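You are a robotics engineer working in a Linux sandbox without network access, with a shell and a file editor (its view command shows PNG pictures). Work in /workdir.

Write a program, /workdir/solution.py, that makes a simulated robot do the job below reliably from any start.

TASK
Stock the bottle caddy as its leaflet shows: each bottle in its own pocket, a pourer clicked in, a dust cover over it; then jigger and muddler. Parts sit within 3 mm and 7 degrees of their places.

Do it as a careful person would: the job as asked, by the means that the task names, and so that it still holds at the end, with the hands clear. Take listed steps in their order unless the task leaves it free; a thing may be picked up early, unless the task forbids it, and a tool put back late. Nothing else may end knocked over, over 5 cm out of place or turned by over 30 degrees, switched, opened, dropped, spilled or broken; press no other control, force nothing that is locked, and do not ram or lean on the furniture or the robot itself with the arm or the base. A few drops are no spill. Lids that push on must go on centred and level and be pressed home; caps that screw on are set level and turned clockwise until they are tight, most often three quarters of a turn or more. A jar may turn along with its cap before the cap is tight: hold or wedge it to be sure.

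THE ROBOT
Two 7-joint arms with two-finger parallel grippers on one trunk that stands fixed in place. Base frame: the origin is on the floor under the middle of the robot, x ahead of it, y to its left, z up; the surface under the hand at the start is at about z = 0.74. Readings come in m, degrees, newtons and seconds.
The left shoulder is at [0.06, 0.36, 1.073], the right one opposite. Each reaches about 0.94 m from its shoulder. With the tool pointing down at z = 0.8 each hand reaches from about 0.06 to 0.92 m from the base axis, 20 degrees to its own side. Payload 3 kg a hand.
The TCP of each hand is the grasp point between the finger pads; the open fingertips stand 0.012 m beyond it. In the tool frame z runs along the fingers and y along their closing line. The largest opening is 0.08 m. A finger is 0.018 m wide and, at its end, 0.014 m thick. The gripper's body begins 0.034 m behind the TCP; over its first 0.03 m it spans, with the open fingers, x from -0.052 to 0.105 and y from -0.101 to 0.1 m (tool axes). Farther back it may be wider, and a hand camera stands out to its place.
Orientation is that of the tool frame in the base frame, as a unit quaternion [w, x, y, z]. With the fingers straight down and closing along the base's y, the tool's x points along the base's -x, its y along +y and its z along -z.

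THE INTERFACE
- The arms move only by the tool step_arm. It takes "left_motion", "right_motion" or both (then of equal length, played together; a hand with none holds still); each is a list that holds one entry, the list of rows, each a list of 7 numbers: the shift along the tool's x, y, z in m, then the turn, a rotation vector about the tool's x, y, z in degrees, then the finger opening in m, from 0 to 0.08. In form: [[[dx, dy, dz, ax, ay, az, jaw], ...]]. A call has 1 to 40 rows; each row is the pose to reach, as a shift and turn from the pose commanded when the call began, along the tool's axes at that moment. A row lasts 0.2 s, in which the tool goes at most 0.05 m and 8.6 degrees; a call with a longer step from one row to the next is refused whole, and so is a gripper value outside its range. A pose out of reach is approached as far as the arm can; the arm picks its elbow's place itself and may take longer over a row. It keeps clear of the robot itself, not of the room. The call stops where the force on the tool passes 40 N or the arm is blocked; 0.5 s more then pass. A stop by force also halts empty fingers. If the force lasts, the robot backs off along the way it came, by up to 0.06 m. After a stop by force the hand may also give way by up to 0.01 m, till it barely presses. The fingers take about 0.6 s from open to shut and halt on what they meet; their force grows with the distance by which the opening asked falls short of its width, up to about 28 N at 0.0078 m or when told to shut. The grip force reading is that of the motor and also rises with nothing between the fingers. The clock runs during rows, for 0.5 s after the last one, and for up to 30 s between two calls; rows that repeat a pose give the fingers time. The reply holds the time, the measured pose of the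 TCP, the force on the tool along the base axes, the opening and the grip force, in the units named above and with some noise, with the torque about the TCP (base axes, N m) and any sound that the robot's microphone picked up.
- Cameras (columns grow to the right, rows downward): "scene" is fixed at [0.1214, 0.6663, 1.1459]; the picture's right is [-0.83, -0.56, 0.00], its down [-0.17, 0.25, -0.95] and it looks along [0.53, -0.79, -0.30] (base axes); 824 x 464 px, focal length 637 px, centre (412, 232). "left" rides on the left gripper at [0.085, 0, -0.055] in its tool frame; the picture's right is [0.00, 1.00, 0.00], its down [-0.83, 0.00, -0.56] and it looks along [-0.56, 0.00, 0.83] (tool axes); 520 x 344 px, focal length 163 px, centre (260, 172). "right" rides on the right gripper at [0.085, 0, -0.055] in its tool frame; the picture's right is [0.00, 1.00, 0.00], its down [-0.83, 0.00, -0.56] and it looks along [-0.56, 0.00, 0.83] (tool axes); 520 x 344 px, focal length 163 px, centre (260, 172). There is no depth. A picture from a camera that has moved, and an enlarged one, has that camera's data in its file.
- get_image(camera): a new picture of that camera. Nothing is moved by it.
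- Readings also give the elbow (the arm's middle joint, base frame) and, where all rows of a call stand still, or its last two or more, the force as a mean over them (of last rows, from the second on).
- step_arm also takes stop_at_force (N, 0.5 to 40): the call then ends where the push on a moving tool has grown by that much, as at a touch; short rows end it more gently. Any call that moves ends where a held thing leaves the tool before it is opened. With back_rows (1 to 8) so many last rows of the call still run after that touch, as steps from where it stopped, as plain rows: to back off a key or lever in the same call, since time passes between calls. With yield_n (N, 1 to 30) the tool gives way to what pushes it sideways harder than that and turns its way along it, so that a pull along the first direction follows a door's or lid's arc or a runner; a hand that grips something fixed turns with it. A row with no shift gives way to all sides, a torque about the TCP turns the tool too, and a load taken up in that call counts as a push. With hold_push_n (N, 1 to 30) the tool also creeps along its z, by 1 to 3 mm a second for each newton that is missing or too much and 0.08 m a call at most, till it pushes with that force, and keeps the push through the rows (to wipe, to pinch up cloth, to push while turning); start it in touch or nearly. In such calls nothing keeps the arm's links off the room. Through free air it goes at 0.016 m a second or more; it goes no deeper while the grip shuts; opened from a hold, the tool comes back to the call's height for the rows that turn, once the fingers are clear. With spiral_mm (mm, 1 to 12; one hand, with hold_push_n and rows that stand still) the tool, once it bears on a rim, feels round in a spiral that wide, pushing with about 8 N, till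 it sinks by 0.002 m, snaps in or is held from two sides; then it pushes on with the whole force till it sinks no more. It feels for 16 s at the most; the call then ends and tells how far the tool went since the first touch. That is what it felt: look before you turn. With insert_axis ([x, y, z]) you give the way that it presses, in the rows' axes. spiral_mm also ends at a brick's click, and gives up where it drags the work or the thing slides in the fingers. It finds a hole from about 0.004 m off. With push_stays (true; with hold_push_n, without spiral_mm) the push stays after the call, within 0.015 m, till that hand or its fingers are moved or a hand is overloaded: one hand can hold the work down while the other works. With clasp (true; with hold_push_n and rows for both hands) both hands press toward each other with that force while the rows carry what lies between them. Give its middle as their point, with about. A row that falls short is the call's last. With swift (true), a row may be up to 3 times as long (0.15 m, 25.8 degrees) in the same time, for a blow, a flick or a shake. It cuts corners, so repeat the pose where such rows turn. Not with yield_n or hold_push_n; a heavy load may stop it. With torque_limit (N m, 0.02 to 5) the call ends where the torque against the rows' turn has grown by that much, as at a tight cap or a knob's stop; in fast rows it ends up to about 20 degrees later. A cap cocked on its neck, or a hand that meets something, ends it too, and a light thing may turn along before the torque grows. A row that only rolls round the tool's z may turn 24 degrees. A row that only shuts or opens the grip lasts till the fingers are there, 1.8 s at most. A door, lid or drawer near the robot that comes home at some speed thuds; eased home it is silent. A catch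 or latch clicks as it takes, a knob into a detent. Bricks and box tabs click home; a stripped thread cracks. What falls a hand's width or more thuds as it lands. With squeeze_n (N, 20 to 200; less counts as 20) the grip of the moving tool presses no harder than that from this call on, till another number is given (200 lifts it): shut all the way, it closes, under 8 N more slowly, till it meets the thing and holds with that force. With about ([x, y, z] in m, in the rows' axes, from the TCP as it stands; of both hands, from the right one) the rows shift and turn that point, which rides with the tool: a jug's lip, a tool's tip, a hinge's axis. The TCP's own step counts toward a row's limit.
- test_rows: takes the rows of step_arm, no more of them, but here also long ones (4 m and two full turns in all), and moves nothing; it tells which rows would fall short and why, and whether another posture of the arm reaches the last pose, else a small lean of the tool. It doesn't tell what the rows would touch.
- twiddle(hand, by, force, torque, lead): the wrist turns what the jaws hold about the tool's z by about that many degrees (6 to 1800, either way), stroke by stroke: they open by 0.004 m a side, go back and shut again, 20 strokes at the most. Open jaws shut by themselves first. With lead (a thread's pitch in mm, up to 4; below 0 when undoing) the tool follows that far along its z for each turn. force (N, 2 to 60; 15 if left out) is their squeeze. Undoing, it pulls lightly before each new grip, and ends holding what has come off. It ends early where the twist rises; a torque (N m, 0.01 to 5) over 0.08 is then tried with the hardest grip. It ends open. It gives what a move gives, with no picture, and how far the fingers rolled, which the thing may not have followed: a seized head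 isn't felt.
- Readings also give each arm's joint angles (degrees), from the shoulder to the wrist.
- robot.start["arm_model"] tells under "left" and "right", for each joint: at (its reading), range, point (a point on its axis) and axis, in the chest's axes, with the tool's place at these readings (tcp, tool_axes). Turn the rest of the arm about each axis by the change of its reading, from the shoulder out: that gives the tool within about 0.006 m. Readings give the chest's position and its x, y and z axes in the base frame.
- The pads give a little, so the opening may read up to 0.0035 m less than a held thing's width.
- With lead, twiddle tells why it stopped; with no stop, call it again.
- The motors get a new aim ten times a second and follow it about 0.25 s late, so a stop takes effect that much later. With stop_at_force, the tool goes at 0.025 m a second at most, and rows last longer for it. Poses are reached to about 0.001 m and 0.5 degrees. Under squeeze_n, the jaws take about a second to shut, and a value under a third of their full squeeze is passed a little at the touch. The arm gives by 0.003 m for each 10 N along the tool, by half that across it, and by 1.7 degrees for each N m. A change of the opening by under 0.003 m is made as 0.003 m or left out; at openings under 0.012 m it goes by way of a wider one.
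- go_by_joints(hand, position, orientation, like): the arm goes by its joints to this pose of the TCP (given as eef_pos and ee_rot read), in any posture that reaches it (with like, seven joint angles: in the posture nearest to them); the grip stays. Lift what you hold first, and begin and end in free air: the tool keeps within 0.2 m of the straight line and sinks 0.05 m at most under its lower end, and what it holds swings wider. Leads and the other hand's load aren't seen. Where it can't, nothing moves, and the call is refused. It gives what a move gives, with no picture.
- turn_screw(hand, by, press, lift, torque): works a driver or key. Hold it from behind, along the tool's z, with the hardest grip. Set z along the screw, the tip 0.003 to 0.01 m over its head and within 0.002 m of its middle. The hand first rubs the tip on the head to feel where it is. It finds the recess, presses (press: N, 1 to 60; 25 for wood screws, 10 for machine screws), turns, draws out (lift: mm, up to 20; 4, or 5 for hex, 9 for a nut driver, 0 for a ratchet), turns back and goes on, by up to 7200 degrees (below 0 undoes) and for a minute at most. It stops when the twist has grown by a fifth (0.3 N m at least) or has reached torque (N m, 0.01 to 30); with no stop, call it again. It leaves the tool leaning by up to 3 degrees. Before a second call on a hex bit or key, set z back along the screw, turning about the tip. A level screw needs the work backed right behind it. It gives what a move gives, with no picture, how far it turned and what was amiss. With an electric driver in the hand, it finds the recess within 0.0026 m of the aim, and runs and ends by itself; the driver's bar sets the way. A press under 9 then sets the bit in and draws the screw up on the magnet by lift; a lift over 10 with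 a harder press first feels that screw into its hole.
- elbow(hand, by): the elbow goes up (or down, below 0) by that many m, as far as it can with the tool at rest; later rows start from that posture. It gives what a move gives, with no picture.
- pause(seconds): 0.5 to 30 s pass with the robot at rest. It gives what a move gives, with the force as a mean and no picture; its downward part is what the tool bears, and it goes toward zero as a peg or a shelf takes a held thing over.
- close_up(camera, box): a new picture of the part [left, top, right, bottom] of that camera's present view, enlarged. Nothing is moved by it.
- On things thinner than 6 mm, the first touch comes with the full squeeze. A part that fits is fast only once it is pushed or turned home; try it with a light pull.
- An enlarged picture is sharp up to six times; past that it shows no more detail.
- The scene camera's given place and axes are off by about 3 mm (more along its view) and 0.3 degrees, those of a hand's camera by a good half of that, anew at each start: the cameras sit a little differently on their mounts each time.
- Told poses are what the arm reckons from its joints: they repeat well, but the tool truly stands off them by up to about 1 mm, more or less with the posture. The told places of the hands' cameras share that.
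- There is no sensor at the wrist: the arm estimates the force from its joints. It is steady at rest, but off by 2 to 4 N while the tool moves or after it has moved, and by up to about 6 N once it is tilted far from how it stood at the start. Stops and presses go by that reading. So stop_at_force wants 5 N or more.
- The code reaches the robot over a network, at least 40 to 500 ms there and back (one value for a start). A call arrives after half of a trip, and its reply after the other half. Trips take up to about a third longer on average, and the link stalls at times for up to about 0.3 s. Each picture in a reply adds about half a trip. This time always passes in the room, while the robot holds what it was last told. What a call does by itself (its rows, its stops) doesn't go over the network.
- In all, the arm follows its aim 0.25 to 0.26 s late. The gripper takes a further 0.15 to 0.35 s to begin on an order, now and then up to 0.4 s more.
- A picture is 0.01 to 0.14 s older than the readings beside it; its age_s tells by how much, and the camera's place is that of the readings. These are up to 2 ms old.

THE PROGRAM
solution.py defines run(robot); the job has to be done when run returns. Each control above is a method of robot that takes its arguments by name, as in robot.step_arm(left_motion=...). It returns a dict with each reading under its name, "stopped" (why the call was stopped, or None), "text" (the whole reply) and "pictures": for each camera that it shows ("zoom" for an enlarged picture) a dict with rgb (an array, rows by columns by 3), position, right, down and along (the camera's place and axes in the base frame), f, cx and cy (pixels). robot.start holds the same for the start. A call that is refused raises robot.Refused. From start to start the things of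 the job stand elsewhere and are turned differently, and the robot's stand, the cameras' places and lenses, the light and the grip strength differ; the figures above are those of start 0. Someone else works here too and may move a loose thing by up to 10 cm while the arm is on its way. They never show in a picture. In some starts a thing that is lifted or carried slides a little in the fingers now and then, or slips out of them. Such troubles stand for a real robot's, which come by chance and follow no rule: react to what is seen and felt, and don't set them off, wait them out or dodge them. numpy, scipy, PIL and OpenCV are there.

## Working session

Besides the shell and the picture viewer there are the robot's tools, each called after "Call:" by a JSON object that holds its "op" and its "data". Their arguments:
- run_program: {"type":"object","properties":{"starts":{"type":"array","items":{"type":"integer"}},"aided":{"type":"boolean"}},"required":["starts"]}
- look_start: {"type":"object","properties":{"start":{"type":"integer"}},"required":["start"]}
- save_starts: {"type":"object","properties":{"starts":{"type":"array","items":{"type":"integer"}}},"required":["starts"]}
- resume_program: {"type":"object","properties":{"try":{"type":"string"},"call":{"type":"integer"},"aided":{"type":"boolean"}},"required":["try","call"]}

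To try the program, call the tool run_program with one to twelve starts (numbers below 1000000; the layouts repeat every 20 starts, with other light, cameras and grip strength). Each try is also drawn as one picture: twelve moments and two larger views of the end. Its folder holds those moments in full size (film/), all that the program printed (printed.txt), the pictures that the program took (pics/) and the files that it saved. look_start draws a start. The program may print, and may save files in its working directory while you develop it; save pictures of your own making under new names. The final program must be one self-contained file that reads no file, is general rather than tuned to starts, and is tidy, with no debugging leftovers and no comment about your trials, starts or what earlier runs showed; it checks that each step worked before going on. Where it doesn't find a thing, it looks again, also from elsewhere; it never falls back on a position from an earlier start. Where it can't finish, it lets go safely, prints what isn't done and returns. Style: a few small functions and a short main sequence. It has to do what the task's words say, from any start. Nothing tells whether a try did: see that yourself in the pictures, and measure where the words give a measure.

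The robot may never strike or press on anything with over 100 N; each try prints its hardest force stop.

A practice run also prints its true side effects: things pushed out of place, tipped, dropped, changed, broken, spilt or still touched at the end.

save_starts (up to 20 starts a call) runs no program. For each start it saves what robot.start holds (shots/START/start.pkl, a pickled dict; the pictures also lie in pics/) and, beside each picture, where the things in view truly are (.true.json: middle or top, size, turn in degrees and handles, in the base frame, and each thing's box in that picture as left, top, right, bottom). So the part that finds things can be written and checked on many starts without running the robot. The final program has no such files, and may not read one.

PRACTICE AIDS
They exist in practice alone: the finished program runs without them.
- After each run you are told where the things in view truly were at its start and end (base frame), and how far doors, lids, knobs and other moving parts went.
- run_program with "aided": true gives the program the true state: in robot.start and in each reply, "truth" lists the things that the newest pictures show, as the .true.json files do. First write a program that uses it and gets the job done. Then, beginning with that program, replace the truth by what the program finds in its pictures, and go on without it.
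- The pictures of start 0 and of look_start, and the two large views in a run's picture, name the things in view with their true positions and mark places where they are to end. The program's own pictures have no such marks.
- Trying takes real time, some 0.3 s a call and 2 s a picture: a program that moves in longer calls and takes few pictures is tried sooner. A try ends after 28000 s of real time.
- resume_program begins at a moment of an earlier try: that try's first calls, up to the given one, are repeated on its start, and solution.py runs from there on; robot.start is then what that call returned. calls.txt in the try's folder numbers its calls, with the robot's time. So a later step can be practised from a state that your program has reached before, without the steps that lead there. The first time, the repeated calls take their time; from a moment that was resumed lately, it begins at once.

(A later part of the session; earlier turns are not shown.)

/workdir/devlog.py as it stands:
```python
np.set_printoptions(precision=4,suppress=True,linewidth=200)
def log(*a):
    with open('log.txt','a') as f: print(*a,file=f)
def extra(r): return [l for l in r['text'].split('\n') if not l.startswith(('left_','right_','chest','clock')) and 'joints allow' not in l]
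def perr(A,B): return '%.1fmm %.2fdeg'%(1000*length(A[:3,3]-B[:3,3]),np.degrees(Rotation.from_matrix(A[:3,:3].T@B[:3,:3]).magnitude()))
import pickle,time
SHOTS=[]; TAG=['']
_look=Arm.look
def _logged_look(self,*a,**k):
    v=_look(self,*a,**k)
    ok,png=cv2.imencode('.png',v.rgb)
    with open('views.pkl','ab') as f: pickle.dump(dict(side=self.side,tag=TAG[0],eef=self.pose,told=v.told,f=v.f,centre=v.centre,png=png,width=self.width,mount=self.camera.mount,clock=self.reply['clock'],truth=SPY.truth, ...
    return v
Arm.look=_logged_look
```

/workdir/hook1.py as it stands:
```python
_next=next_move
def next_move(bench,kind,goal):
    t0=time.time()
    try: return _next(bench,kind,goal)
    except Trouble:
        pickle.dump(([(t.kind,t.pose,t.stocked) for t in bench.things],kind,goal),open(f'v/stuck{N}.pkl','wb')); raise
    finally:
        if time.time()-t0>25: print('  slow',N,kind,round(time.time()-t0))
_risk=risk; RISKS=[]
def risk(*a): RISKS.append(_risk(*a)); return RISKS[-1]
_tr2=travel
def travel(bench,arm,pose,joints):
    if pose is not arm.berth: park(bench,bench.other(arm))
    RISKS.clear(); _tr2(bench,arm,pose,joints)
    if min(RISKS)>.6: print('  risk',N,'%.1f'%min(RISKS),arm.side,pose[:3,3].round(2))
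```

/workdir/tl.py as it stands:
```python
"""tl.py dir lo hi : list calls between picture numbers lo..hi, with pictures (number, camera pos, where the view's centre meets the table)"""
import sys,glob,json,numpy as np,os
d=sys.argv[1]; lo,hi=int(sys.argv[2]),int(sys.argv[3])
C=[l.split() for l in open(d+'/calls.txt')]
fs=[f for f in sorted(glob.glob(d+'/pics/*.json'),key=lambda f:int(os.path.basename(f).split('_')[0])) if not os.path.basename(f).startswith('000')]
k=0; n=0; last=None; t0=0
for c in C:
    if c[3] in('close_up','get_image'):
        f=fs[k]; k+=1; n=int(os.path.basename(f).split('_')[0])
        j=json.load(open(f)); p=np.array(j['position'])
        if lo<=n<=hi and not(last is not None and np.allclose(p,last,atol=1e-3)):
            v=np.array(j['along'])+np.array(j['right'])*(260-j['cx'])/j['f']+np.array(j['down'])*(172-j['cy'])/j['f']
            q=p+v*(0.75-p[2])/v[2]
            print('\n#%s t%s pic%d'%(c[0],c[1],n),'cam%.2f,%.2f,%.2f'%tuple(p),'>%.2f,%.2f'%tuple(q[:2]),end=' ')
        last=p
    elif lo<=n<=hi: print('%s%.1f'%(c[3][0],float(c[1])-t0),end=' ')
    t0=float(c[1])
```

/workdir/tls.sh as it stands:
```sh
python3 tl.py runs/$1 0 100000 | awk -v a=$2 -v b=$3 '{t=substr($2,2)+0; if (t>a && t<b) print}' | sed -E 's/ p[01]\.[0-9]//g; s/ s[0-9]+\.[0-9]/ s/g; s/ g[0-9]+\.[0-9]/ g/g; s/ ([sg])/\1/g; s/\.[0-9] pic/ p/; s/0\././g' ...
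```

```bash
cd /workdir; sh tls.sh 051_start409 0 3200 > /tmp/409.txt; wc -l /tmp/409.txt; grep -n -E ">\.4[0-9],-\.2[0-9]|>\.4[0-9],-\.3[0-2]" /tmp/409.txt | head -40
```

```text
286 /tmp/409.txt
7:#30 t40 p36 cam.57,-.13,1.02 >.47,-.21ggg 
8:#37 t49 p44 cam.57,-.30,1.02 >.47,-.21gg 
10:#53 t68 p63 cam.41,.10,1.12 >.46,-.20g 
65:#676 t1311 p732 cam.53,-.26,.94 >.42,-.29s 
66:#679 t1317 p735 cam.53,-.26,.88 >.41,-.29ssssssgg 
72:#726 t1390 p783 cam.42,-.11,1.12 >.46,-.24g 
73:#733 t1400 p790 cam.35,-.28,1.01 >.45,-.28gggg 
74:#739 t1414 p796 cam.44,-.20,1.01 >.44,-.30gggg 
115:#959 t1743 p1020 cam.41,-.19,1.06 >.43,-.23gg 
116:#966 t1750 p1027 cam.47,-.09,1.06 >.43,-.23gggg 
144:#1151 t1994 p1215 cam.42,-.11,1.12 >.46,-.24gggg 
191:#1406 t2362 p1473 cam.42,-.21,1.07 >.44,-.22gg 
192:#1413 t2370 p1480 cam.45,-.10,1.07 >.42,-.22g 
216:#1569 t2576 p1638 cam.42,.08,1.12 >.46,-.21g 
218:#1578 t2585 p1647 cam.42,-.11,1.12 >.46,-.24gggg 
263:#1821 t2936 p1892 cam.41,-.17,1.07 >.42,-.25gg 
264:#1828 t2943 p1899 cam.49,-.25,1.07 >.41,-.24g 
```

View /workdir/runs/051_start409/film.png

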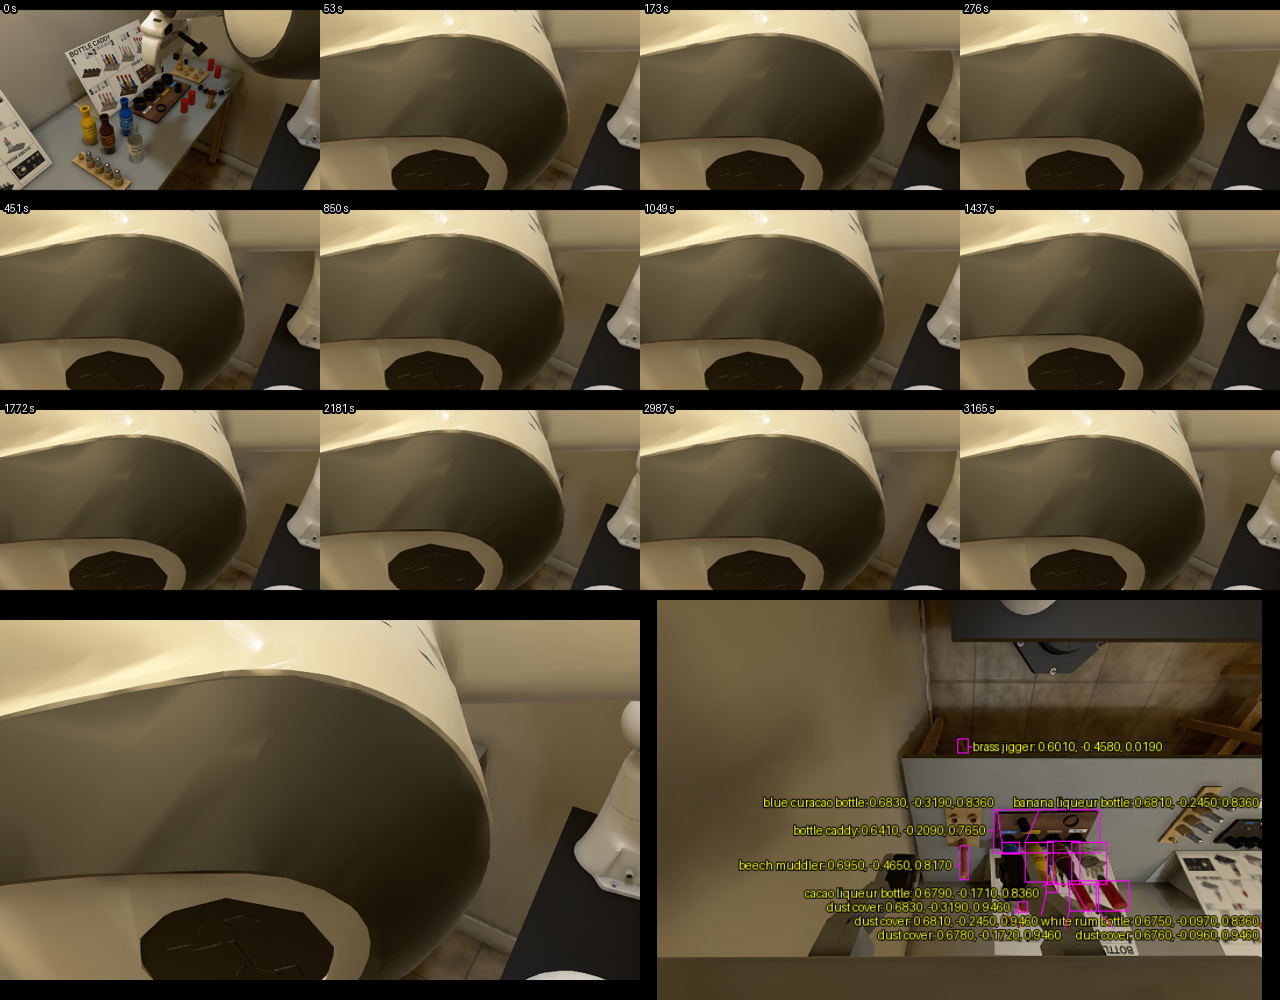

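```bash
cd /workdir; python3 tl.py runs/051_start409 725 800; echo; sed -n 676,700p runs/051_start409/calls.txt; sh tls.sh 051_start413 0 1700 | head -120
```

```text
#669 t1299.3 pic725 cam0.61,-0.28,1.06 >0.81,-0.40 s1.7 g2.0 g2.2 g2.6 g2.4 p1.3 
#676 t1311.8 pic732 cam0.53,-0.26,0.94 >0.42,-0.29 s3.7 p1.3 
#679 t1317.0 pic735 cam0.53,-0.26,0.88 >0.41,-0.29 s1.2 s3.0 s2.5 s2.2 s1.4 s3.1 p1.8 p1.7 g3.3 g2.5 p1.2 
#691 t1341.2 pic747 cam0.38,0.35,1.26 >0.72,0.34 g2.9 g2.9 p1.3 
#695 t1348.5 pic751 cam0.38,-0.25,1.25 >0.72,-0.25 g11.5 p1.3 
#698 t1361.6 pic754 cam0.42,-0.48,1.10 >0.46,-0.51 g1.9 p1.2 
#703 t1365.8 pic760 cam0.56,-0.39,1.09 >0.72,-0.53 g2.7 p1.3 
#708 t1370.9 pic765 cam0.42,-0.27,1.12 >0.46,-0.55 g2.4 g2.1 g2.0 p1.2 
#716 t1380.1 pic773 cam0.42,0.10,1.11 >0.46,-0.17 g2.8 p1.3 
#721 t1385.3 pic778 cam0.56,0.08,1.12 >0.63,0.08 g2.6 p1.3 
#726 t1390.2 pic783 cam0.42,-0.11,1.12 >0.46,-0.24 g7.4 p1.3 
#733 t1400.8 pic790 cam0.35,-0.28,1.01 >0.45,-0.28 g4.0 g3.0 g2.4 g3.1 p1.3 
#739 t1414.8 pic796 cam0.44,-0.20,1.01 >0.44,-0.30 g10.2 g2.3 g2.8 g2.1 p1.2 
676 1311.8 s close_up
677 1315.5 s step_arm
678 1316.8 s pause
679 1317.0 s close_up
680 1318.2 s step_arm
681 1321.2 s step_arm
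682 1323.7 s step_arm
683 1325.9 s step_arm
684 1327.3 s step_arm
685 1330.4 s step_arm
686 1332.2 s pause
687 1333.9 s pause
688 1337.2 s go_by_joints
689 1339.7 s go_by_joints
690 1340.9 s pause
691 1341.2 s get_image
692 1344.1 s go_by_joints
693 1347.0 s go_by_joints
694 1348.3 s pause
695 1348.5 s get_image
696 1360.0 s go_by_joints
697 1361.3 s pause
698 1361.6 s close_up
699 1362.0 s close_up
700 1362.4 s close_up
p1.8 p2.2gg 
#6 t11 p7 cam.37,.32,1.24 >.70,.32gg 
#10 t18 p12 cam.35,-.23,1.26 >.70,-.24g 
#13 t26 p16 cam.46,-.37,1.09 >.50,-.41g 
#18 t32 p22 cam.60,-.29,1.09 >.76,-.42g 
#23 t38 p28 cam.46,-.15,1.12 >.50,-.44gg 
#30 t47 p36 cam.61,-.02,1.02 >.51,-.11ggg 
#37 t58 p45 cam.61,-.19,1.02 >.51,-.11gg 
#43 t67 p53 cam.71,-.21,1.03 >.58,-.32gggg 
#53 t82 p65 cam.45,.20,1.12 >.50,-.10g 
#71 t105 p87 cam.57,.09,1.02 >.53,-.04ggg 
#79 t117 p97 cam.56,-.08,1.02 >.58,.04sggggg 
#90 t165 p111 cam.44,.18,1.04 >.57,.18s 
#93 t172 p115 cam.44,.18,.98 >.59,.18sssssgs 
#102 t196 p126 cam.64,-.07,1.03 >.91,-.08ssss 
#109 t208 p134 cam.64,-.07,1.00 >.79,-.07ssg 
#114 t217 p140 cam.45,-.11,1.04 >.57,-.11s 
#117 t223 p143 cam.45,-.11,.98 >.60,-.11sssssssgs 
#128 t249 p156 cam.63,-.22,1.03 >.90,-.22ssss 
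#135 t262 p164 cam.63,-.22,1.00 >.79,-.22ssgggg 
#143 t278 p173 cam.53,.18,1.04 >.66,.17s 
#146 t285 p176 cam.53,.18,.98 >.68,.17ssssssggs 
#157 t311 p189 cam.77,.07,1.03 >.63,-.16ssss 
#164 t324 p197 cam.77,.07,1.00 >.69,-.06ssgg 
#170 t334 p203 cam.72,.20,1.02 >.86,.20s 
#173 t341 p207 cam.72,.20,.96 >.89,.20sssssgs 
#182 t363 p217 cam.65,-.08,1.00 >.87,-.30ssss 
#189 t376 p225 cam.65,-.08,.97 >.78,-.21ssggggs 
#198 t399 p235 cam.48,-.27,.96 >.46,-.24s 
#201 t405 p238 cam.48,-.27,.90 >.46,-.24sssssssgggs 
#214 t435 p252 cam.62,.00,.96 >-.36,.00sssssgg 
#272 t553 p315 cam.69,-.31,.89 >.61,-.30s 
#275 t560 p318 cam.69,-.31,.83 >.62,-.30sssssssgggs 
#288 t587 p332 cam.69,-.07,1.08 >.84,-.07sssssggggg 
#353 t741 p401 cam.82,-.49,.92 >.78,-.43s 
#356 t747 p404 cam.82,-.50,.86 >.78,-.43ssssssgssss p5.1 
#369 t790 p418 cam.75,.15,.88 >.69,.15s 
#372 t796 p421 cam.75,.15,.94 >.69,.15ssgggggs 
#382 t820 p432 cam.64,.15,.95 >.69,.15s 
#385 t826 p435 cam.64,.15,.89 >.69,.15sssssggs 
#395 t853 p446 cam.63,-.15,.94 >.27,-.15sssssgggg 
#453 t980 p506 cam.46,-.43,.95 >.46,-.41s 
#456 t986 p509 cam.46,-.43,.89 >.46,-.41sgs 
#461 t995 p514 cam.38,-.41,1.07 >.39,-.49sggs 
#470 t1007 p524 cam.46,-.33,1.07 >.38,-.48 p21.8 p2.0sggg 
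#481 t1044 p535 cam.37,.32,1.24 >.71,.32gg 
#485 t1051 p540 cam.35,-.24,1.25 >.69,-.24g 
#493 t1068 p548 cam.60,-.29,1.09 >.76,-.43g 
#505 t1086 p560 cam.46,.19,1.12 >.50,-.10g 
#510 t1092 p565 cam.59,.18,1.12 >.65,.18g 
#515 t1098 p570 cam.46,-.02,1.12 >.50,-.13gggg 
#525 t1128 p581 cam.54,-.27,.97 >.63,-.20g 
#528 t1132 p584 cam.67,-.26,1.01 >.61,-.20g 
#539 t1182 p596 cam.65,-.49,1.07 >.66,-.48sggs 
#548 t1194 p605 cam.65,-.37,1.06 >.63,-.48sg 
#555 t1206 p612 cam.59,-.25,1.02 >.66,-.30gg 
#559 t1213 p616 cam.59,-.37,1.02 >.65,-.30ggs 
#564 t1241 p622 cam.78,-.38,1.01 >.85,-.61sgs 
#572 t1252 p630 cam.84,-.33,1.02 >.79,-.50sg 
#579 t1269 p637 cam.67,-.17,1.06 >.64,-.30gg 
#586 t1279 p644 cam.58,-.30,1.06 >.81,-.27gs 
#593 t1296 p651 cam.80,-.32,1.02 >.96,-.16sgggs 
#603 t1310 p662 cam.80,-.18,1.02 >.82,-.37sgg 
#611 t1322 p670 cam.75,-.33,1.02 >.83,-.30sggs 
#617 t1334 p676 cam.86,-.37,1.02 >.84,-.30g 
#620 t1344 p679 cam.85,-.25,1.01 >.79,-.18gg 
#624 t1351 p683 cam.73,-.25,1.01 >.79,-.18sgs 
#629 t1366 p688 cam.63,-.22,1.05 >.75,-.18sggs 
#635 t1378 p695 cam.81,-.23,1.01 >.75,-.18g 
#638 t1388 p698 cam.87,-.36,1.02 >.81,-.31g 
#641 t1393 p701 cam.76,-.39,.97 >.82,-.30gs 
#645 t1404 p705 cam.48,-.49,1.07 >.49,-.48sggs 
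#654 t1416 p714 cam.48,-.37,1.07 >.46,-.48sgg 
#662 t1431 p722 cam.37,-.37,1.01 >.45,-.33gg 
#666 t1438 p726 cam.50,-.41,.97 >.46,-.32g 
#669 t1463 p730 cam.62,-.27,1.07 >.48,-.31g 
#675 t1470 p736 cam.51,-.35,1.01 >.42,-.03g 
#681 t1480 p742 cam.57,-.24,.97 >.62,-.14g 
#684 t1485 p745 cam.70,-.20,1.02 >.62,-.15gggggs 
#692 t1509 p753 cam.56,-.11,.97 >.66,-.15sggs 
#698 t1523 p759 cam.69,-.09,1.01 >.65,-.15sgggg 
#705 t1547 p767 cam.68,-.28,.97 >.67,-.16gg 
#709 t1553 p771 cam.74,-.16,1.01 >.66,-.19g 
#712 t1564 p774 cam.71,-.22,1.02 >.63,-.21g 
#715 t1569 p777 cam.61,-.30,.96 >.65,-.19sgs 
#720 t1581 p782 cam.68,-.17,1.02 >.58,.14gg 
#727 t1590 p789 cam.79,-.09,1.06 >.65,-.13ggs 
#735 t1608 p797 cam.82,-.16,1.02 >.86,.20sggs 
#744 t1621 p806 cam.77,-.04,1.02 >.92,-.32sgggg 
#754 t1640 p817 cam.54,.03,1.02 >.45,-.13g 
#760 t1647 p823 cam.63,-.07,1.06 >.48,-.15g 
#766 t1663 p829 cam.79,.15,1.07 >.65,.04gg 
#773 t1672 p836 cam.66,.20,1.01 >.64,.02g 
#779 t1681 p842 cam.69,.10,1.05 >.68,.02sggs 
#785 t1694 p848 cam.60,.07,.96 >.69,.01sgss 
```

```bash
cd /workdir; cat > mont.py <<'E'
import sys,glob
from PIL import Image, ImageDraw
d=sys.argv[1]; ns=sys.argv[2:]
ims=[]
for n in ns:
    f=glob.glob(f'runs/{d}/pics/{int(n):03d}_*.png')
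    im=Image.open(f[0]).convert('RGB').resize((520,344)); ImageDraw.Draw(im).text((4,4),n,fill=(255,255,0)); ims.append(im)
W=3; H=(len(ims)+W-1)//W
o=Image.new('RGB',(520*W,344*H))
for k,im in enumerate(ims): o.paste(im,(520*(k%W),344*(k//W)))
o.save('/tmp/m.png')
E
python3 mont.py 051_start413 16 235 238 506 509 514 524 540 548; sed -n 445,480p runs/051_start413/calls.txt | tr '\n' ';'
```

```text
445 959.3 s go_by_joints;446 960.7 s pause;447 961.2 s close_up;448 970.5 s step_arm;449 972.6 s go_by_joints;450 974.8 s go_by_joints;451 978.6 s step_arm;452 980.1 s pause;453 980.6 s close_up;454 984.7 s step_arm;455 986.2 s pause;456 986.7 s close_up;457 990.3 s step_arm;458 992.5 s go_by_joints;459 993.7 s step_arm;460 995.2 s pause;461 995.7 s close_up;462 996.5 s close_up;463 997.3 s close_up;464 998.1 s close_up;465 999.8 s step_arm;466 1002.0 s go_by_joints;467 1004.3 s go_by_joints;468 1005.5 s step_arm;469 1007.0 s pause;470 1007.5 s close_up;471 1008.3 s close_up;472 1009.0 s close_up;473 1009.8 s close_up;474 1031.6 s pause;475 1033.6 s pause;476 1035.0 s step_arm;477 1037.2 s go_by_joints;478 1039.4 s go_by_joints;479 1041.9 s go_by_joints;480 1043.4 s pause;
```

View /tmp/m.png

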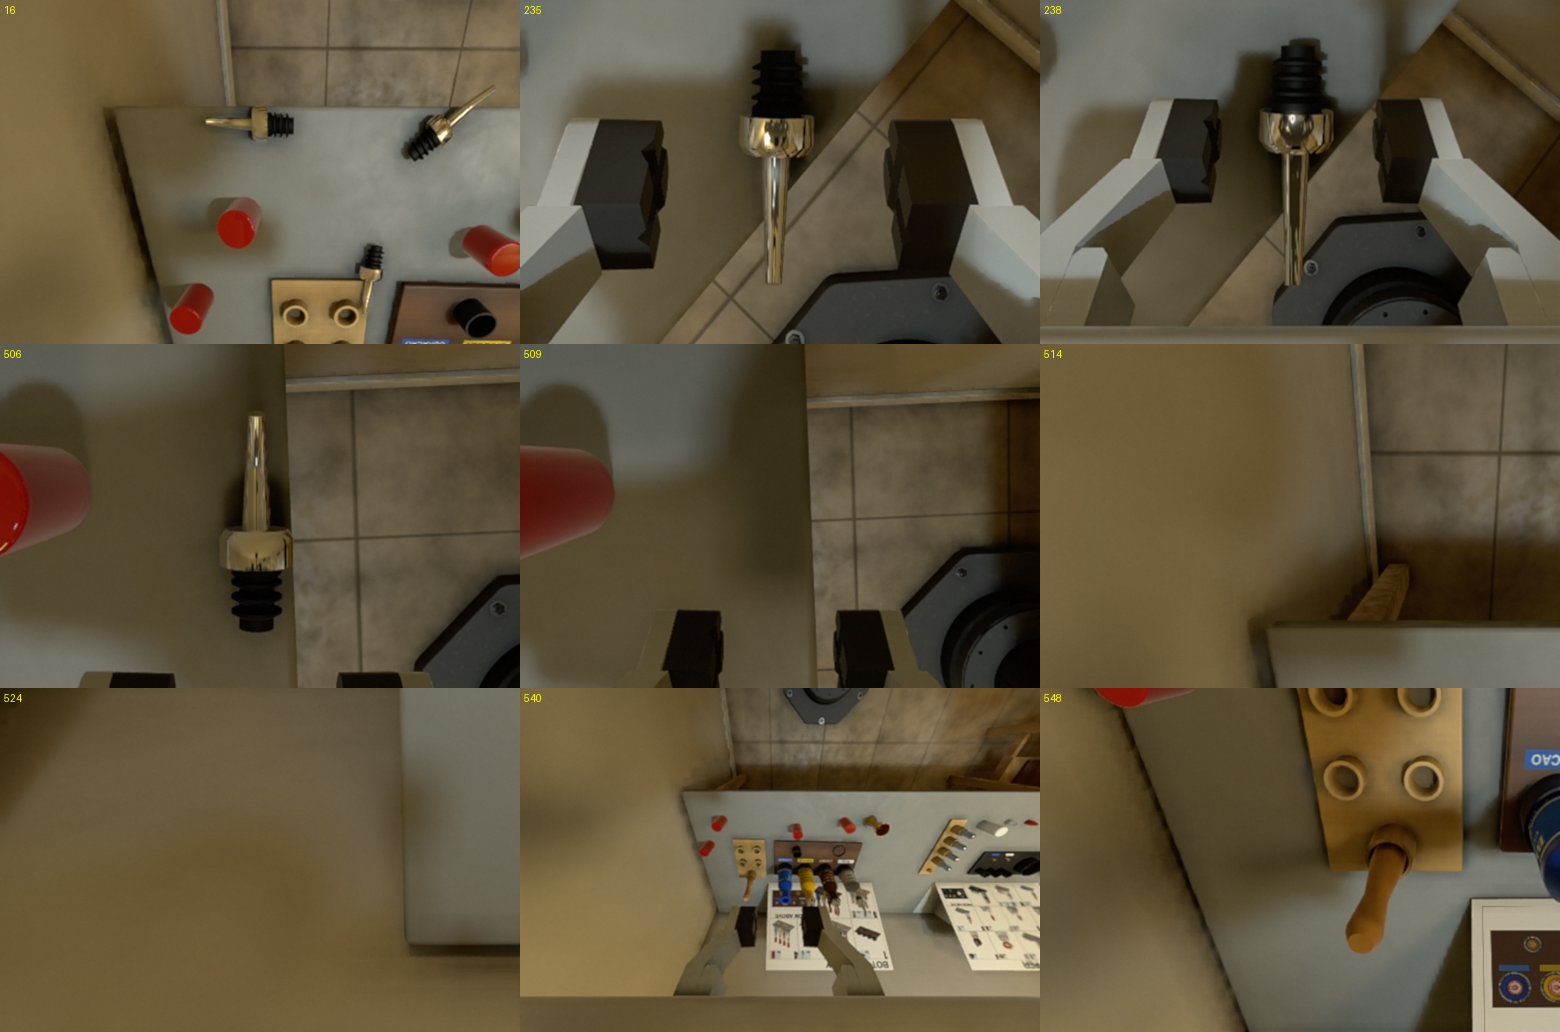

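```bash
cd /workdir; cat hook3.py; sed -n 1,200p mock.py
```

```text
exec(open('hook1.py').read())
CLEAR=[9,9]
def wallgap(a,q):
    b=BENCH[0]
    if not b.all('table'): return
    L=apply(inv(b.one('table').pose),a.links(q).reshape(-1,3)); return min(L[:,1].min()+.018,.55-L[:,0].max())
def step_arm(s,**k):
    side='left' if 'left_motion' in k else 'right'; a=s.arms[side]; rows=np.array(k[side+'_motion'][0]); P=a.pose
    d=np.diff(np.r_[np.zeros((1,7)),rows],axis=0); assert len(rows)<=40 and length(d[:,:3]).max()<=.05 and length(d[:,3:6]).max()<=8.6
    Q=[]
    for r in rows[np.unique(np.linspace(0,len(rows)-1,2+int(length(rows[-1,:3])/.02+length(rows[-1,3:6])/15)).astype(int))]:
        a.pose=P@shift(r[:3])@turn(r[3:6],1); q,ok=a.solve(a.pose[None],a.joints); a.joints=q[0]; Q.append(q[0])
    g=wallgap(a,np.array(Q)); CLEAR[0]=min(CLEAR[0],g)
    if g<.002: print('  wall',N,side,'%.0f'%(g*1000),P[:3,3].round(2),a.pose[:3,3].round(2),a.joints.round(0))
    if not ok[0] and k.get('stop_at_force',0)<30: log('SHORT',side,a.pose[:3,3].round(3),q[0].round(0))
    a.width=rows[-1,6] or WIDTH[0]
    if k.get('stop_at_force',0)>30: return s.reply('heard: snap')
    return s.reply()
Mock.step_arm=step_arm
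_sl=swinglog
def swinglog(a,q):
    g=wallgap(a,np.linspace(a.joints,q,20)); CLEAR[1]=min(CLEAR[1],g); _sl(a,q)
    if g<.002: print('  wallswing',N,a.side,'%.0f'%(g*1000),a.joints.round(0),q.round(0))
_r3=run
def run(robot):
    CLEAR[:]=9,9; _r3(robot); log('END clear',np.round(np.multiply(CLEAR,1000)))
"""python3 mock.py [layouts] : runs the whole program on a kinematic mock, perception stubbed"""
import sys,glob,os
for f in sorted(glob.glob(os.environ.get('SRC','/workdir/src')+'/[a-z]_*.py'))+['devlog.py','devrun.py']: exec(compile(open(f).read(),f,'exec'))
Arm.look=_look
VERBOSE=len(sys.argv)>2; LINES=[]
def log(*a):
    LINES.append(' '.join(map(str,a)))
    if VERBOSE: print(*a,flush=True)
def swinglog(a,q):
    T=a.forward(np.linspace(a.joints,q,30))[0][:,:3,3]; u=unit(T[-1]-T[0]); d=T-T[0]
    if VERBOSE: print('     swing',a.side[0],(q-a.joints).round(0),'off %.2f sink %.2f'%(length(d-np.outer(d@u,u)).max(),min(T[0,2],T[-1,2])-T[:,2].min()),T[-1].round(2))
class Mock:
    class Refused(Exception): pass
    def __init__(s,n):
        s.start=pickle.load(open(f'/workdir/shots/{n}/start.pkl','rb')); s.state=dict(s.start); s.arms={k:Arm(s,k) for k in('left','right')}; s.snap=False
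    def reply(s,text=''):
        for k,a in s.arms.items():
            s.state.update({k+'_eef_pos':a.pose[:3,3],k+'_ee_rot':np.roll(Rotation.from_matrix(a.pose[:3,:3]).as_quat(),1),k+'_joint angles':a.joints,k+'_gripper_width':a.width})
        return {**s.state,'stopped':None,'text':text}
    def go_by_joints(s,hand,position,orientation,like):
        a=s.arms[hand]; swinglog(a,np.array(like)); a.pose=shift(position); a.pose[:3,:3]=Rotation.from_quat(np.roll(orientation,-1)).as_matrix(); a.joints=np.array(like); return s.reply()
    def step_arm(s,**k):
        side='left' if 'left_motion' in k else 'right'; a=s.arms[side]; rows=np.array(k[side+'_motion'][0]); P=a.pose
        d=np.diff(np.r_[np.zeros((1,7)),rows],axis=0); assert len(rows)<=40 and length(d[:,:3]).max()<=.05 and length(d[:,3:6]).max()<=8.6
        for r in (rows[len(rows)//2],rows[-1]):
            a.pose=P@shift(r[:3])@turn(r[3:6],1); q,ok=a.solve(a.pose[None],a.joints); a.joints=q[0]
        if not ok[0] and k.get('stop_at_force',0)<30: log('SHORT',side,a.pose[:3,3].round(3),q[0].round(0))
        a.width=rows[-1,6] or WIDTH[0]
        if k.get('stop_at_force',0)>30: return s.reply('heard: snap')
        return s.reply()
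    def pause(s,seconds): return s.reply()
    def pic(s,camera):
        T=s.arms[camera].pose@s.arms[camera].lens.told
        return dict(rgb=np.random.randint(0,255,(34,52,3),np.uint8),f=16,cx=26,cy=17,right=T[:3,0],down=T[:3,1],along=T[:3,2],position=T[:3,3])
    def get_image(s,camera): return {'pictures':{camera:s.pic(camera)}}
    def close_up(s,camera,box): return {'pictures':{'zoom':s.pic(camera)}}
WIDTH=[0]; _close=close_on
def close_on(arm,pose,grip,*a): WIDTH[0]=grip.width; return _close(arm,pose,grip,*a)
def fit(shape,pose,*a,**k): return pose
def score(*a): return .2
def likeness(*a): return .2
def likeliest(shape,poses,*a): poses=poses.reshape(-1,4,4); return poses[len(poses)//2][None]
def search(shape,poses,views,*a,**k): poses=poses.reshape(-1,4,4); return [(.2,poses[len(poses)//2])]
def agreement(e,shape,poses,views): return np.ones(len(poses))
def empty_hands(b):
    if b.in_doubt and b.things: raise KeyboardInterrupt
def survey(b):
    b.in_doubt=False; b.things=[Thing(k,P) for k,P in pickle.load(open(f'v/things{N}.pkl','rb'))]; b.arms[0].set_berth(max(b.corner[1]+.17,-.5))
_see=see_spout; _work=work_spout; RNG=np.random.default_rng(1)
def see_spout(b,spout,bottle):
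    _see(b,spout,bottle); spout.err=getattr(spout,'err',RNG.uniform(-180,180))
    spout.pose=shift(spout.pose[:3,3])@turn(Z,np.degrees(np.arctan2(*b.one('caddy').pose[1::-1,0]))-90-spout.err); return spout.err
_pinch=plan_pinch
def plan_pinch(b,spout,w): o=_pinch(b,spout,w); spout.err-=o[-1]; return o
if 'HOOK' in os.environ: exec(open(os.environ['HOOK']).read())
for N in eval(sys.argv[1]):
    LINES.clear(); out=''
    try: run(Mock(N))
    except KeyboardInterrupt: pass
    for l in LINES:
        w=l.split()
        if l[0]=='#': out+=(' '+w[3][:2] if w[2]=='STOCK' else ' (%s%s%s)'%(w[3][:3],w[-2],w[2][5:]))+w[-4][0].upper()+w[-3][4:-2]
        elif w[0]=='draw': out+='<%s>'%','.join(w[2:]).replace('.','').strip('[], ') if w[2:] else ''
        elif w[0]=='pinch': out+=',%s%.0f'%(w[1][0],float(w[2]))
        elif w[0] in('EXC','END','SHORT','trouble','detour'): out+=' '+l[-200:]
    print(N,out,flush=True)
```

```bash
cd /workdir; cat src/h_plan.py; cat build.sh; ls -l --time-style=full-iso runs/051_start40[89]/printed.txt runs/051_start41?/printed.txt runs/051_start4*/solution.py
```

```text
# ---------------------------------------------------------------- choosing an arm and a grip

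class Grip:
    """Ways to hold a thing at one place: tool poses in its frame for several tilts from its axis (mm, degrees)."""

    def __init__(self, height, width, tilts, cost=0, play=14, lift=0, side=0, skew=0):
        tilts = np.unique([*tilts, *np.negative(tilts)])
        self.width, self.jaw, self.costs = width / 1000, (width + play) / 1000, cost + abs(tilts) / 40
        places = np.outer(np.sign(tilts), (lift, 0, 0)) + (0, side, height)
        self.poses = shift(places / 1000) @ turn(X, skew) @ turn(Y, tilts) @ DOWN
        self.sink = 0.0007 * max(0, lift - 5)  # a leaning hand can go this much lower as its fingers shut
        self.dive = 0  # how far the hand feels its way on from these poses

    def varied(self, random):
        """The grip with the hand turned and shifted a little in several ways."""
        varied, changes = copy.copy(self), random.uniform(-1, 1, (20, len(self.poses), 4))
        varied.poses = (self.poses @ turn(9 * changes[..., :3], 1) @ shift(0.004 * changes[..., 3:] * X)).reshape(-1, 4, 4)
        varied.costs = np.tile(self.costs + 1, len(changes))
        return varied


UPRIGHT, LEVEL, ACROSS = (0, 15, 30, 45), (60, 75, 90), (45, 60, 75, 90, 105, 120, 135)
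GRIPS = {
    **dict.fromkeys(BOTTLES, [Grip(143, 25, UPRIGHT, play=22)]),
    "cover": [Grip(45, 32, UPRIGHT + LEVEL, 0.5), Grip(36, 32, UPRIGHT), Grip(45, 32, UPRIGHT + LEVEL, 1.5, play=8)],
    "jigger": [Grip(66, 42, UPRIGHT[:3])],
    "muddler": [Grip(118, 22, UPRIGHT)],
    "pourer": [Grip(28, 25, (45, 60, 75), lift=4), Grip(28, 25, (45, 60, 75), 1, play=7, lift=4)],
}


def from_the_side(*places):
    """Grips across a thing at some heights, widths and costs, also raised so that the hand can lean."""
    return [Grip(height, width, ACROSS, cost + extra, 10, lift)
            for height, width, cost in places for lift, extra in ((4, 0), (9.5, 4))]


def lengthwise():
    """The grip from cork to collar on a pourer that has rolled against a wall. The hand only just fits into that corner."""
    grip = Grip(0, 36, (90,), 8, play=12)
    grip.poses = turn(Z, [11, -11]) @ shift(0.031, 0, 0.016) @ turn(Y, 7) @ turn(X, [90, -90]) @ grip.poses[1]
    grip.dive = 0.0165
    return grip


ROUGH_GRIPS = {  # these serve only to bring a thing that is far, hemmed in or lying to a better place
    **dict.fromkeys(BOTTLES, [Grip(142, 25, (45, 60), 2, play=22, lift=5), Grip(80, 48, LEVEL, 3),
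                              *from_the_side((50, 48, 5), (15, 48, 7), (141, 25, 7))]),
    "cover": [Grip(48, 32, (45, 60), 3, lift=5), Grip(36, 32, LEVEL, 3), Grip(14, 32, (120, 135), 3),
              Grip(30, 60, (90,), 6, skew=90), *from_the_side((8, 32, 5), (52, 32, 5))],
    "jigger": [Grip(66, 42, (45, 60), 3), Grip(30, 24, LEVEL, 3, play=26, lift=4), Grip(8, 36, (120, 135), 3),
               *from_the_side((8, 36, 5), (66, 42, 5))],
    "muddler": [Grip(122, 22, (60,), 2), Grip(75, 18, LEVEL, 3, lift=4),
                *from_the_side((12, 24, 6), (45, 24, 5), (85, 17, 5), (122, 22, 6))],
    "pourer": [  # by its collar, cork or spout, square or askew, and raised so that the hand can lean
        Grip(height, width, tilts, cost + extra, 8, lift, side * sign, skew * sign)
        for height, width, tilts, cost, side, skew in [
            (28, 25, ACROSS, 0, 0, 0), (11, 19, ACROSS[2:], 1, 0, 0), (48, 9, ACROSS[2:5], 7, 0, 0),
            (27, 29, ACROSS, 2, -1.5, 30), (14, 30, ACROSS, 4, 4, 30), (46, 32, ACROSS[:6], 8, -3.5, 30),
            (16, 39, ACROSS, 2, 5.5, 62)]
        for sign in ((-1, 1) if skew else (1,)) for lift, extra in ((4, 0), (6, 1.5), (9.5, 6))],
}
DETOUR = 6  # the cost of handling a thing once more

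# One arm takes a thing with a grasp and brings it to a goal, once the blockers are out of the way.
Plan = collections.namedtuple("Plan", "cost arm thing grip grasp joints blockers goal")


def cheapest(plans):
    return min(filter(None, plans), key=lambda way: way.cost, default=None)


def best_spins(arm, space, frame, grasps, jaw, hurdles=(), extras=0):
    """For each grasp of a thing at a pose the best turn about its axis: cost, grasp, joint angles, hurdles met."""
    turned = (SPINS @ grasps[:, None]).reshape(-1, 4, 4)
    costs, joints = rate(arm, space, frame @ turned, jaw)
    usable, met = np.isfinite(costs), np.zeros((len(turned), len(hurdles)), bool)
    points = np.concatenate([apply(frame @ turned[usable], hand(jaw)), arm.links(joints[usable])], 1)
    for k, hurdle in enumerate(hurdles):
        close = hurdle.intrusions(points)
        met[usable, k] = close[:, 1] > 0
        costs[usable] += np.where(close[:, 1], DETOUR + np.minimum(close[:, 0], 3), np.minimum(crowding(close), DETOUR / 2))
    costs = costs.reshape(len(grasps), -1) + extras
    best = costs.argmin(1) + len(SPINS) * np.arange(len(grasps))
    return costs.min(1), turned[best], joints[best], met[best]


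def best_placings(arm, space, goal, grasps, jaw):
    """The same for putting a thing down. A lying one should keep its underside, or it will roll away."""
    return best_spins(arm, space, goal, grasps, jaw, extras=0 if goal[2, 2] > 0.7 else abs(SPIN_ANGLES) / 20)


def picks(bench, thing, pose, grips):
    """The ways to take a thing that rests at a pose, the best first."""
    near = [other for other in bench.loose() if other is not thing
            and length(other.pose[:3, 3] - pose[:3, 3]) < 0.22 + other.cloud()[:, 2].max() - TABLE]
    hurdles, ways = [Space(other.solids()) for other in near], []
    for arm in bench.arms:
        space = bench.space(arm, thing, *near)
        for grip in grips:
            costs, grasps, joints, met = best_spins(arm, space, pose, grip.poses, grip.jaw, hurdles)
            costs += grip.costs + bench.doubts(pose @ grasps)
            ways += [Plan(costs[k], arm, thing, grip, grasps[k], joints[k], list(itertools.compress(near, met[k])), None)
                     for k in np.flatnonzero(np.isfinite(costs))]
    return sorted(ways, key=lambda way: way.cost)


def any_picks(bench, thing):
    """All ways to take a thing; in a tight spot also with the hand a little askew."""
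    grips = GRIPS[thing.kind] + ROUGH_GRIPS[thing.kind]
    cornered = thing.kind == "pourer" and abs(thing.middle()[:2] - bench.corner).min() < 0.025
    ways = picks(bench, thing, thing.pose, grips + [lengthwise()] * int(cornered))
    if not ways or ways[0].cost - DETOUR * len(ways[0].blockers) > 7:
        ways += picks(bench, thing, thing.pose, [grip.varied(bench.random) for grip in grips])[:40]
    return sorted(ways, key=lambda way: way.cost)


def plan(bench, ways, goal):
    """The best of these ways to take a thing that also brings it to a goal, if there is one."""
    best, spaces = None, {arm: bench.space(arm, ways[0].thing) for arm in {way.arm for way in ways}}
    for way in itertools.takewhile(lambda way: not best or way.cost < best.cost, ways):
        cost = way.cost + best_placings(way.arm, spaces[way.arm], goal, way.grasp[None], way.grip.jaw)[0][0]
        if np.isfinite(cost):
            best = cheapest([best, way._replace(cost=cost, goal=goal)])
    return best


def free_places(bench, thing):
    """Bare places on the table, the roomiest first, away from its edge, from where the thing was and from all that lies."""
    caddy, (front, right) = bench.one("caddy").pose[:3, 3], bench.one("table").pose[:2, 3]
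    places = grid(np.arange(front + 0.06, caddy[0] + 0.05, 0.02), right + np.arange(0.12, 0.75, 0.02)).reshape(-1, 3)
    space, others = bench.space(None, thing), [other for other in bench.loose() if not other.stands() and other is not thing]
    distances = cv2.distanceTransform(np.uint8(space.levels[..., 0] <= TABLE), cv2.DIST_L2, 5)
    room = distances[tuple(space.cells(places).T[::-1])] * space.CELL
    value = np.minimum(room, 0.1) + 0.6 * np.minimum(places[:, 0] - front, 0.24) - 0.03 * length(places - thing.pose[:3, 3])
    for other in others:
        value -= np.maximum(0, (0.16 if other.kind == "pourer" else 0.22) - length(places - other.pose[:3, 3]))
    for haunt in thing.haunts:
        value -= np.maximum(0, 0.1 - length(places - haunt))
    value[(room < 0.045) | (length(places - thing.pose[:3, 3]) < 0.05)] = -np.inf
    while np.isfinite(value.max()):
        best = places[np.argmax(value)]
        yield best
        value[length(places - best) < 0.07] = -np.inf


def stopovers(bench, thing, goal):
    """Sets of poses in which to put a thing down, each with the goal and grips of its next move.

    A fallen thing that can't be stood up at once is laid down so that it can."""
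    places, grips = [shift(place) for place in itertools.islice(free_places(bench, thing), 8)], GRIPS[thing.kind]
    for place in places:
        yield place @ (lying("pourer", 45) if thing.kind == "pourer" else np.eye(4)[None]), goal, grips[:1]
    if thing.kind != "pourer" and not thing.stands():
        for place in places:
            yield place @ lying(thing.kind, 45), place, grips + ROUGH_GRIPS[thing.kind]


def detour(bench, thing, goal):
    """A way to put a thing down elsewhere, so that it can go on to the goal from there (None: just out of the way)."""
    ways, best = any_picks(bench, thing), None
    for count, (stops, target, grips) in enumerate(stopovers(bench, thing, goal) if ways else []):
        for way in filter(None, (plan(bench, ways, stop) for stop in stops)):
            onward = (way._replace(cost=0, blockers=[]) if target is None
                      else plan(bench, picks(bench, thing, way.goal, grips), target))
            if onward and not onward.blockers:
                best = cheapest([best, way._replace(cost=way.cost + onward.cost + DETOUR / 2)])
        if best and best.cost < ways[0].cost + (2 + count / 2) * DETOUR:
            break
    return best


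def first_move(bench, things, goal, depth=3):
    """What to do first so that one of these things gets to the goal (None: just out of the way)."""
    way = cheapest(plan(bench, picks(bench, thing, thing.pose, GRIPS[thing.kind]), goal) for thing in things if goal is not None)
    if way is None or way.blockers:
        way = cheapest([way, *(detour(bench, thing, goal) for thing in things)])
    if way is None and goal is not None:
        return first_move(bench, things, None, depth)
    if way and way.blockers and depth:
        return first_move(bench, way.blockers, None, depth - 1)
    if way is None or any(blocker.kind != "pourer" for blocker in way.blockers):  # pourers that bar each other may be nudged
        raise Trouble(f"no way to take the {things[0].kind}")
    return way


def hemmed_in(bench):
    """The small things that will be much harder to take once the bottles stand in the caddy."""
    pockets, later = apply(bench.one("caddy").pose, np.divide([*POCKETS.values()], 1000)), copy.copy(bench)
    later.things = bench.things + [Thing(kind, shift(pocket + height * Z), stocked=True)
                                   for pocket in pockets for kind, height in (("rum", 0), ("cover", 0.16))]
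    things = [thing for thing in bench.loose() if thing.kind not in BOTTLES and length(pockets - thing.pose[:3, 3]).min() < 0.15]
    costs = [[min((way.cost for way in any_picks(state, thing)), default=np.inf) for state in (bench, later)]
             for thing in things]
    return [thing for thing, (now, then) in zip(things, costs) if then > now + DETOUR / 2]


def next_move(bench, kind, goal):
    if kind not in [thing.kind for thing in bench.loose()]:
        comb(bench, [kind])
    things = [thing for thing in bench.loose() if thing.kind == kind]
    if not things:
        raise Missing(f"no {kind} is to be seen")
    hemmed = hemmed_in(bench) if not any(thing.stocked for thing in bench.things) else []
    return first_move(bench, hemmed, None) if hemmed else first_move(bench, things, goal)
#!/bin/sh
# build.sh files... : modules + dev log + those files;  build.sh : the real program (note() lines stripped)
cd /workdir
if [ -n "$1" ]; then cat src/[a-z]_*.py devlog.py "$@" > solution.py
else cat src/[a-z]_*.py | python3 -c "
import re,sys
s=sys.stdin.read()
s=s.replace('def note(*words):\n    \"\"\"DEV\"\"\"\n\n\n','')
print(re.sub(r'(?m)^ +note\(.*\n','',s),end='')" > solution.py; fi
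python3 -c "compile(open('solution.py').read(),'s','exec')"
-rw-r--r-- 1 agent agent     0 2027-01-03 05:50:36.261566823 +0000 runs/051_start408/printed.txt
-rw-r--r-- 1 agent agent 87414 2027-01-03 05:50:35.964982269 +0000 runs/051_start408/solution.py
-rw-r--r-- 1 agent agent    61 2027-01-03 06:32:28.392058713 +0000 runs/051_start409/printed.txt
-rw-r--r-- 1 agent agent 87414 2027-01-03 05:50:35.966217994 +0000 runs/051_start409/solution.py
-rw-r--r-- 1 agent agent     0 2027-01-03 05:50:44.188171174 +0000 runs/051_start410/printed.txt
-rw-r--r-- 1 agent agent 87414 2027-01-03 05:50:43.907426866 +0000 runs/051_start410/solution.py
-rw-r--r-- 1 agent agent     0 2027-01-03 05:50:36.442243618 +0000 runs/051_start411/printed.txt
-rw-r--r-- 1 agent agent 87414 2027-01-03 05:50:36.175583834 +0000 runs/051_start411/solution.py
-rw-r--r-- 1 agent agent     0 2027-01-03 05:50:44.378035306 +0000 runs/051_start412/printed.txt
-rw-r--r-- 1 agent agent 87414 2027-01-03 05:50:44.105775398 +0000 runs/051_start412/solution.py
-rw-r--r-- 1 agent agent   170 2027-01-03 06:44:28.996026351 +0000 runs/051_start413/printed.txt
-rw-r--r-- 1 agent agent 87414 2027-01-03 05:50:36.149291959 +0000 runs/051_start413/solution.py
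```

```bash
cd /workdir; for d in runs/051_start4* runs/042_start* ; do echo $d $(stat -c %y $d/solution.py | cut -c12-19) $(ls -lt --time-style=+%T $d/pics | sed -n 2p | awk '{print $6}') $(tail -1 $d/calls.txt); done; export OMP_NUM_THREADS=1 OPENBLAS_NUM_THREADS=1; (HOOK=hook3.py timeout 240 python3 mock.py "[9]" v > /tmp/m9.txt 2>&1 &  HOOK=hook3.py timeout 240 python3 mock.py "[14]" v > /tmp/m14.txt 2>&1; wait); grep -E "draw|#" /tmp/m9.txt | cut -c1-120 | tail -50; tail -22 /tmp/m9.txt | cut -c1-400; tail -1 /tmp/m14.txt
```

```text
runs/051_start408 05:50:35 00:00:00 1120 2041.0 s go_by_joints
runs/051_start409 05:50:35 00:00:00 1982 3165.1 s go_by_joints
runs/051_start410 05:50:43 00:00:00 973 2026.5 s go_by_joints
runs/051_start411 05:50:36 00:00:00 855 1720.1 s go_by_joints
runs/051_start412 05:50:44 00:00:00 806 1472.5 s go_by_joints
runs/051_start413 05:50:36 00:00:00 1751 3825.3 s go_by_joints
runs/042_start309 06:20:18 726 1275.2 s go_by_joints
runs/042_start310 06:20:02 819 1427.8 s go_by_joints
runs/042_start311 06:20:18 801 1467.7 s go_by_joints
runs/042_start312 06:20:02 839 1491.9 s go_by_joints
runs/042_start313 06:20:02 755 1507.7 s go_by_joints
runs/042_start316 06:20:02 840 1590.4 s go_by_joints
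#0 t0 STOCK rum [0.529 0.119] right cost0.0 w25 tilt0
    draw in [34.  0.  0.]
#27 t0 STOCK cacao [0.632 0.143] right cost0.0 w25 tilt0
    draw in
#51 t0 STOCK curacao [0.635 0.04 ] right cost0.0 w25 tilt0
    draw in
#76 t0 STOCK banana [0.713 0.149] right cost0.8 w25 tilt15
    draw in
#105 t0 SHIFT>0.67,0.02 pourer [ 0.7  -0.54] right cost10.6 w25 tilt6
    draw in
#133 t0 STOCK pourer [0.668 0.024] right cost2.5 w25 tilt45
    draw in
#201 t0 SHIFT>0.64,0.01 pourer [ 0.528 -0.36 ] right cost10.7 w29 tilt15
    draw in
#226 t0 STOCK pourer [0.642 0.013] left cost2.6 w25 tilt45
    draw in
#300 t0 STOCK pourer [ 0.501 -0.353] right cost4.4 w25 tilt30
    draw in [108.   0.  20.]
#371 t0 STOCK pourer [ 0.434 -0.379] right cost3.5 w25 tilt30
    draw in [139.   0.  20.]
#444 t0 STOCK cover [ 0.507 -0.523] right cost1.3 w32 tilt0
    draw in [95. 14. 40.]
#470 t0 STOCK cover [ 0.516 -0.258] right cost1.5 w32 tilt0
    draw in [40.  0. 40.]
#496 t0 STOCK cover [ 0.516 -0.194] right cost1.3 w32 tilt0
    draw in [75.  0. 40.]
#522 t0 STOCK cover [ 0.566 -0.57 ] right cost1.6 w32 tilt0
    draw in [36. 60. 20.]
#550 t0 STOCK jigger [ 0.436 -0.284] left cost0.4 w42 tilt15
    draw in [33.  0.  0.]
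#580 t0 STOCK muddler [ 0.697 -0.464] right cost0.0 w22 tilt0
    draw in
     swing l [ -2.  -8.  -2.  14.  -7. -13.  49.] off 0.00 sink 0.00 [ 0.57 -0.19  1.  ]
     swing l [ -2.  -8.  -2.  14.  -7. -13.  49.] off 0.00 sink 0.00 [ 0.6  -0.14  1.  ]
    load 0.20 @0.595,-0.137,0.841 tilt0.0 slid [-0. -0.  0.] [0. 0. 0.]
    recaddy 0.20 @0.642,-0.210,0.765 tilt0.0
    spot 0.20 @0.595,-0.137,0.793 tilt0.0
#580 t0 STOCK muddler [ 0.697 -0.464] right cost0.0 w22 tilt0
     swing l [-38. -44.   2.  28.   5.  22. -34.] off 0.06 sink 0.00 [0.59 0.31 1.12]
     swing l [-38. -44.   2.  28.   5.  22. -34.] off 0.05 sink 0.00 [0.3  0.5  1.15]
     swing r [  9.  39.  -0. -25.  -0. -14.   9.] off 0.02 sink 0.00 [ 0.5  -0.5   1.13]
     swing r [  9.  39.  -0. -25.  -0. -14.   9.] off 0.02 sink 0.00 [ 0.7  -0.46  0.97]
    spot 0.20 @0.697,-0.464,0.818 tilt0.0
    closed 22.0/22
    draw in
     swing r [ 17. -18.  -0.  24.  -0.  -6.  15.] off 0.01 sink 0.00 [ 0.6  -0.29  1.12]
    load 0.20 @0.600,-0.285,0.897 tilt0.0 slid [-0.  0.  0.] [-0. -0. -0.]
    recaddy 0.20 @0.642,-0.210,0.765 tilt0.0
    spot 0.20 @0.600,-0.285,0.823 tilt0.0
     swing r [-17. -32.   0.  12.   0.  19. -16.] off 0.02 sink 0.00 [ 0.48 -0.43  1.09]
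     swing r [-17. -32.   0.  12.   0.  19. -16.] off 0.02 sink 0.00 [ 0.3  -0.48  1.15]
END calls 610 clock 0.0 real 189 MB 419
END clear [12. 60.]
9  ruR0<34,0,0> caR0 cuR0 baR0 (pouw25>0.67,0.02)R10 poR2,r0,r0 (pouw29>0.64,0.01)R10 poL2,r15,r0 poR4<108,0,20>,r0,r0 poR3<139,0,20>,r0,r0 coR1<95,14,40> coR1<40,0,40> coR1<75,0,40> coR1<36,60,20> jiL0<33,0,0> muR0 END calls 610 clock 0.0 real 189 MB 419 END clear [12. 60.]
14  (pouw25>0.56,-0.07)R8 cuR0<102,0,0> caL0<86,0,80> ruR0 baR0 poR3<59,71,40>,r0,r0 (jigw42>0.45,0.06)R3 poR2,r15,r0 (pouw29>0.56,-0.05)R15 poR3,r0,r0 (pouw39>0.56,-0.05)R19 poR3,r0,r0 coL1<77,0,40> coL1<110,0,20> coL2<44,0,20> coR3 jiL0 muR0 END calls 666 clock 0.0 real 128 MB 249 END clear [19. 29.]
ls: cannot access 'runs/042_start309/pics': No such file or directory
ls: cannot access 'runs/042_start310/pics': No such file or directory
ls: cannot access 'runs/042_start311/pics': No such file or directory
ls: cannot access 'runs/042_start312/pics': No such file or directory
ls: cannot access 'runs/042_start313/pics': No such file or directory
ls: cannot access 'runs/042_start316/pics': No such file or directory
```

```bash
cd /workdir; ./build.sh; cmp solution.py v/solution_051.py && echo same; df -h /workdir | tail -1; rm -rf runs/047_start40[247]/pics runs/051_start408/pics runs/051_start41[012]/pics; df -h /workdir | tail -1
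```

```text
same
/dev/vda        252G  7.3G   74G   9% /
/dev/vda        252G  7.0G   75G   9% /
```

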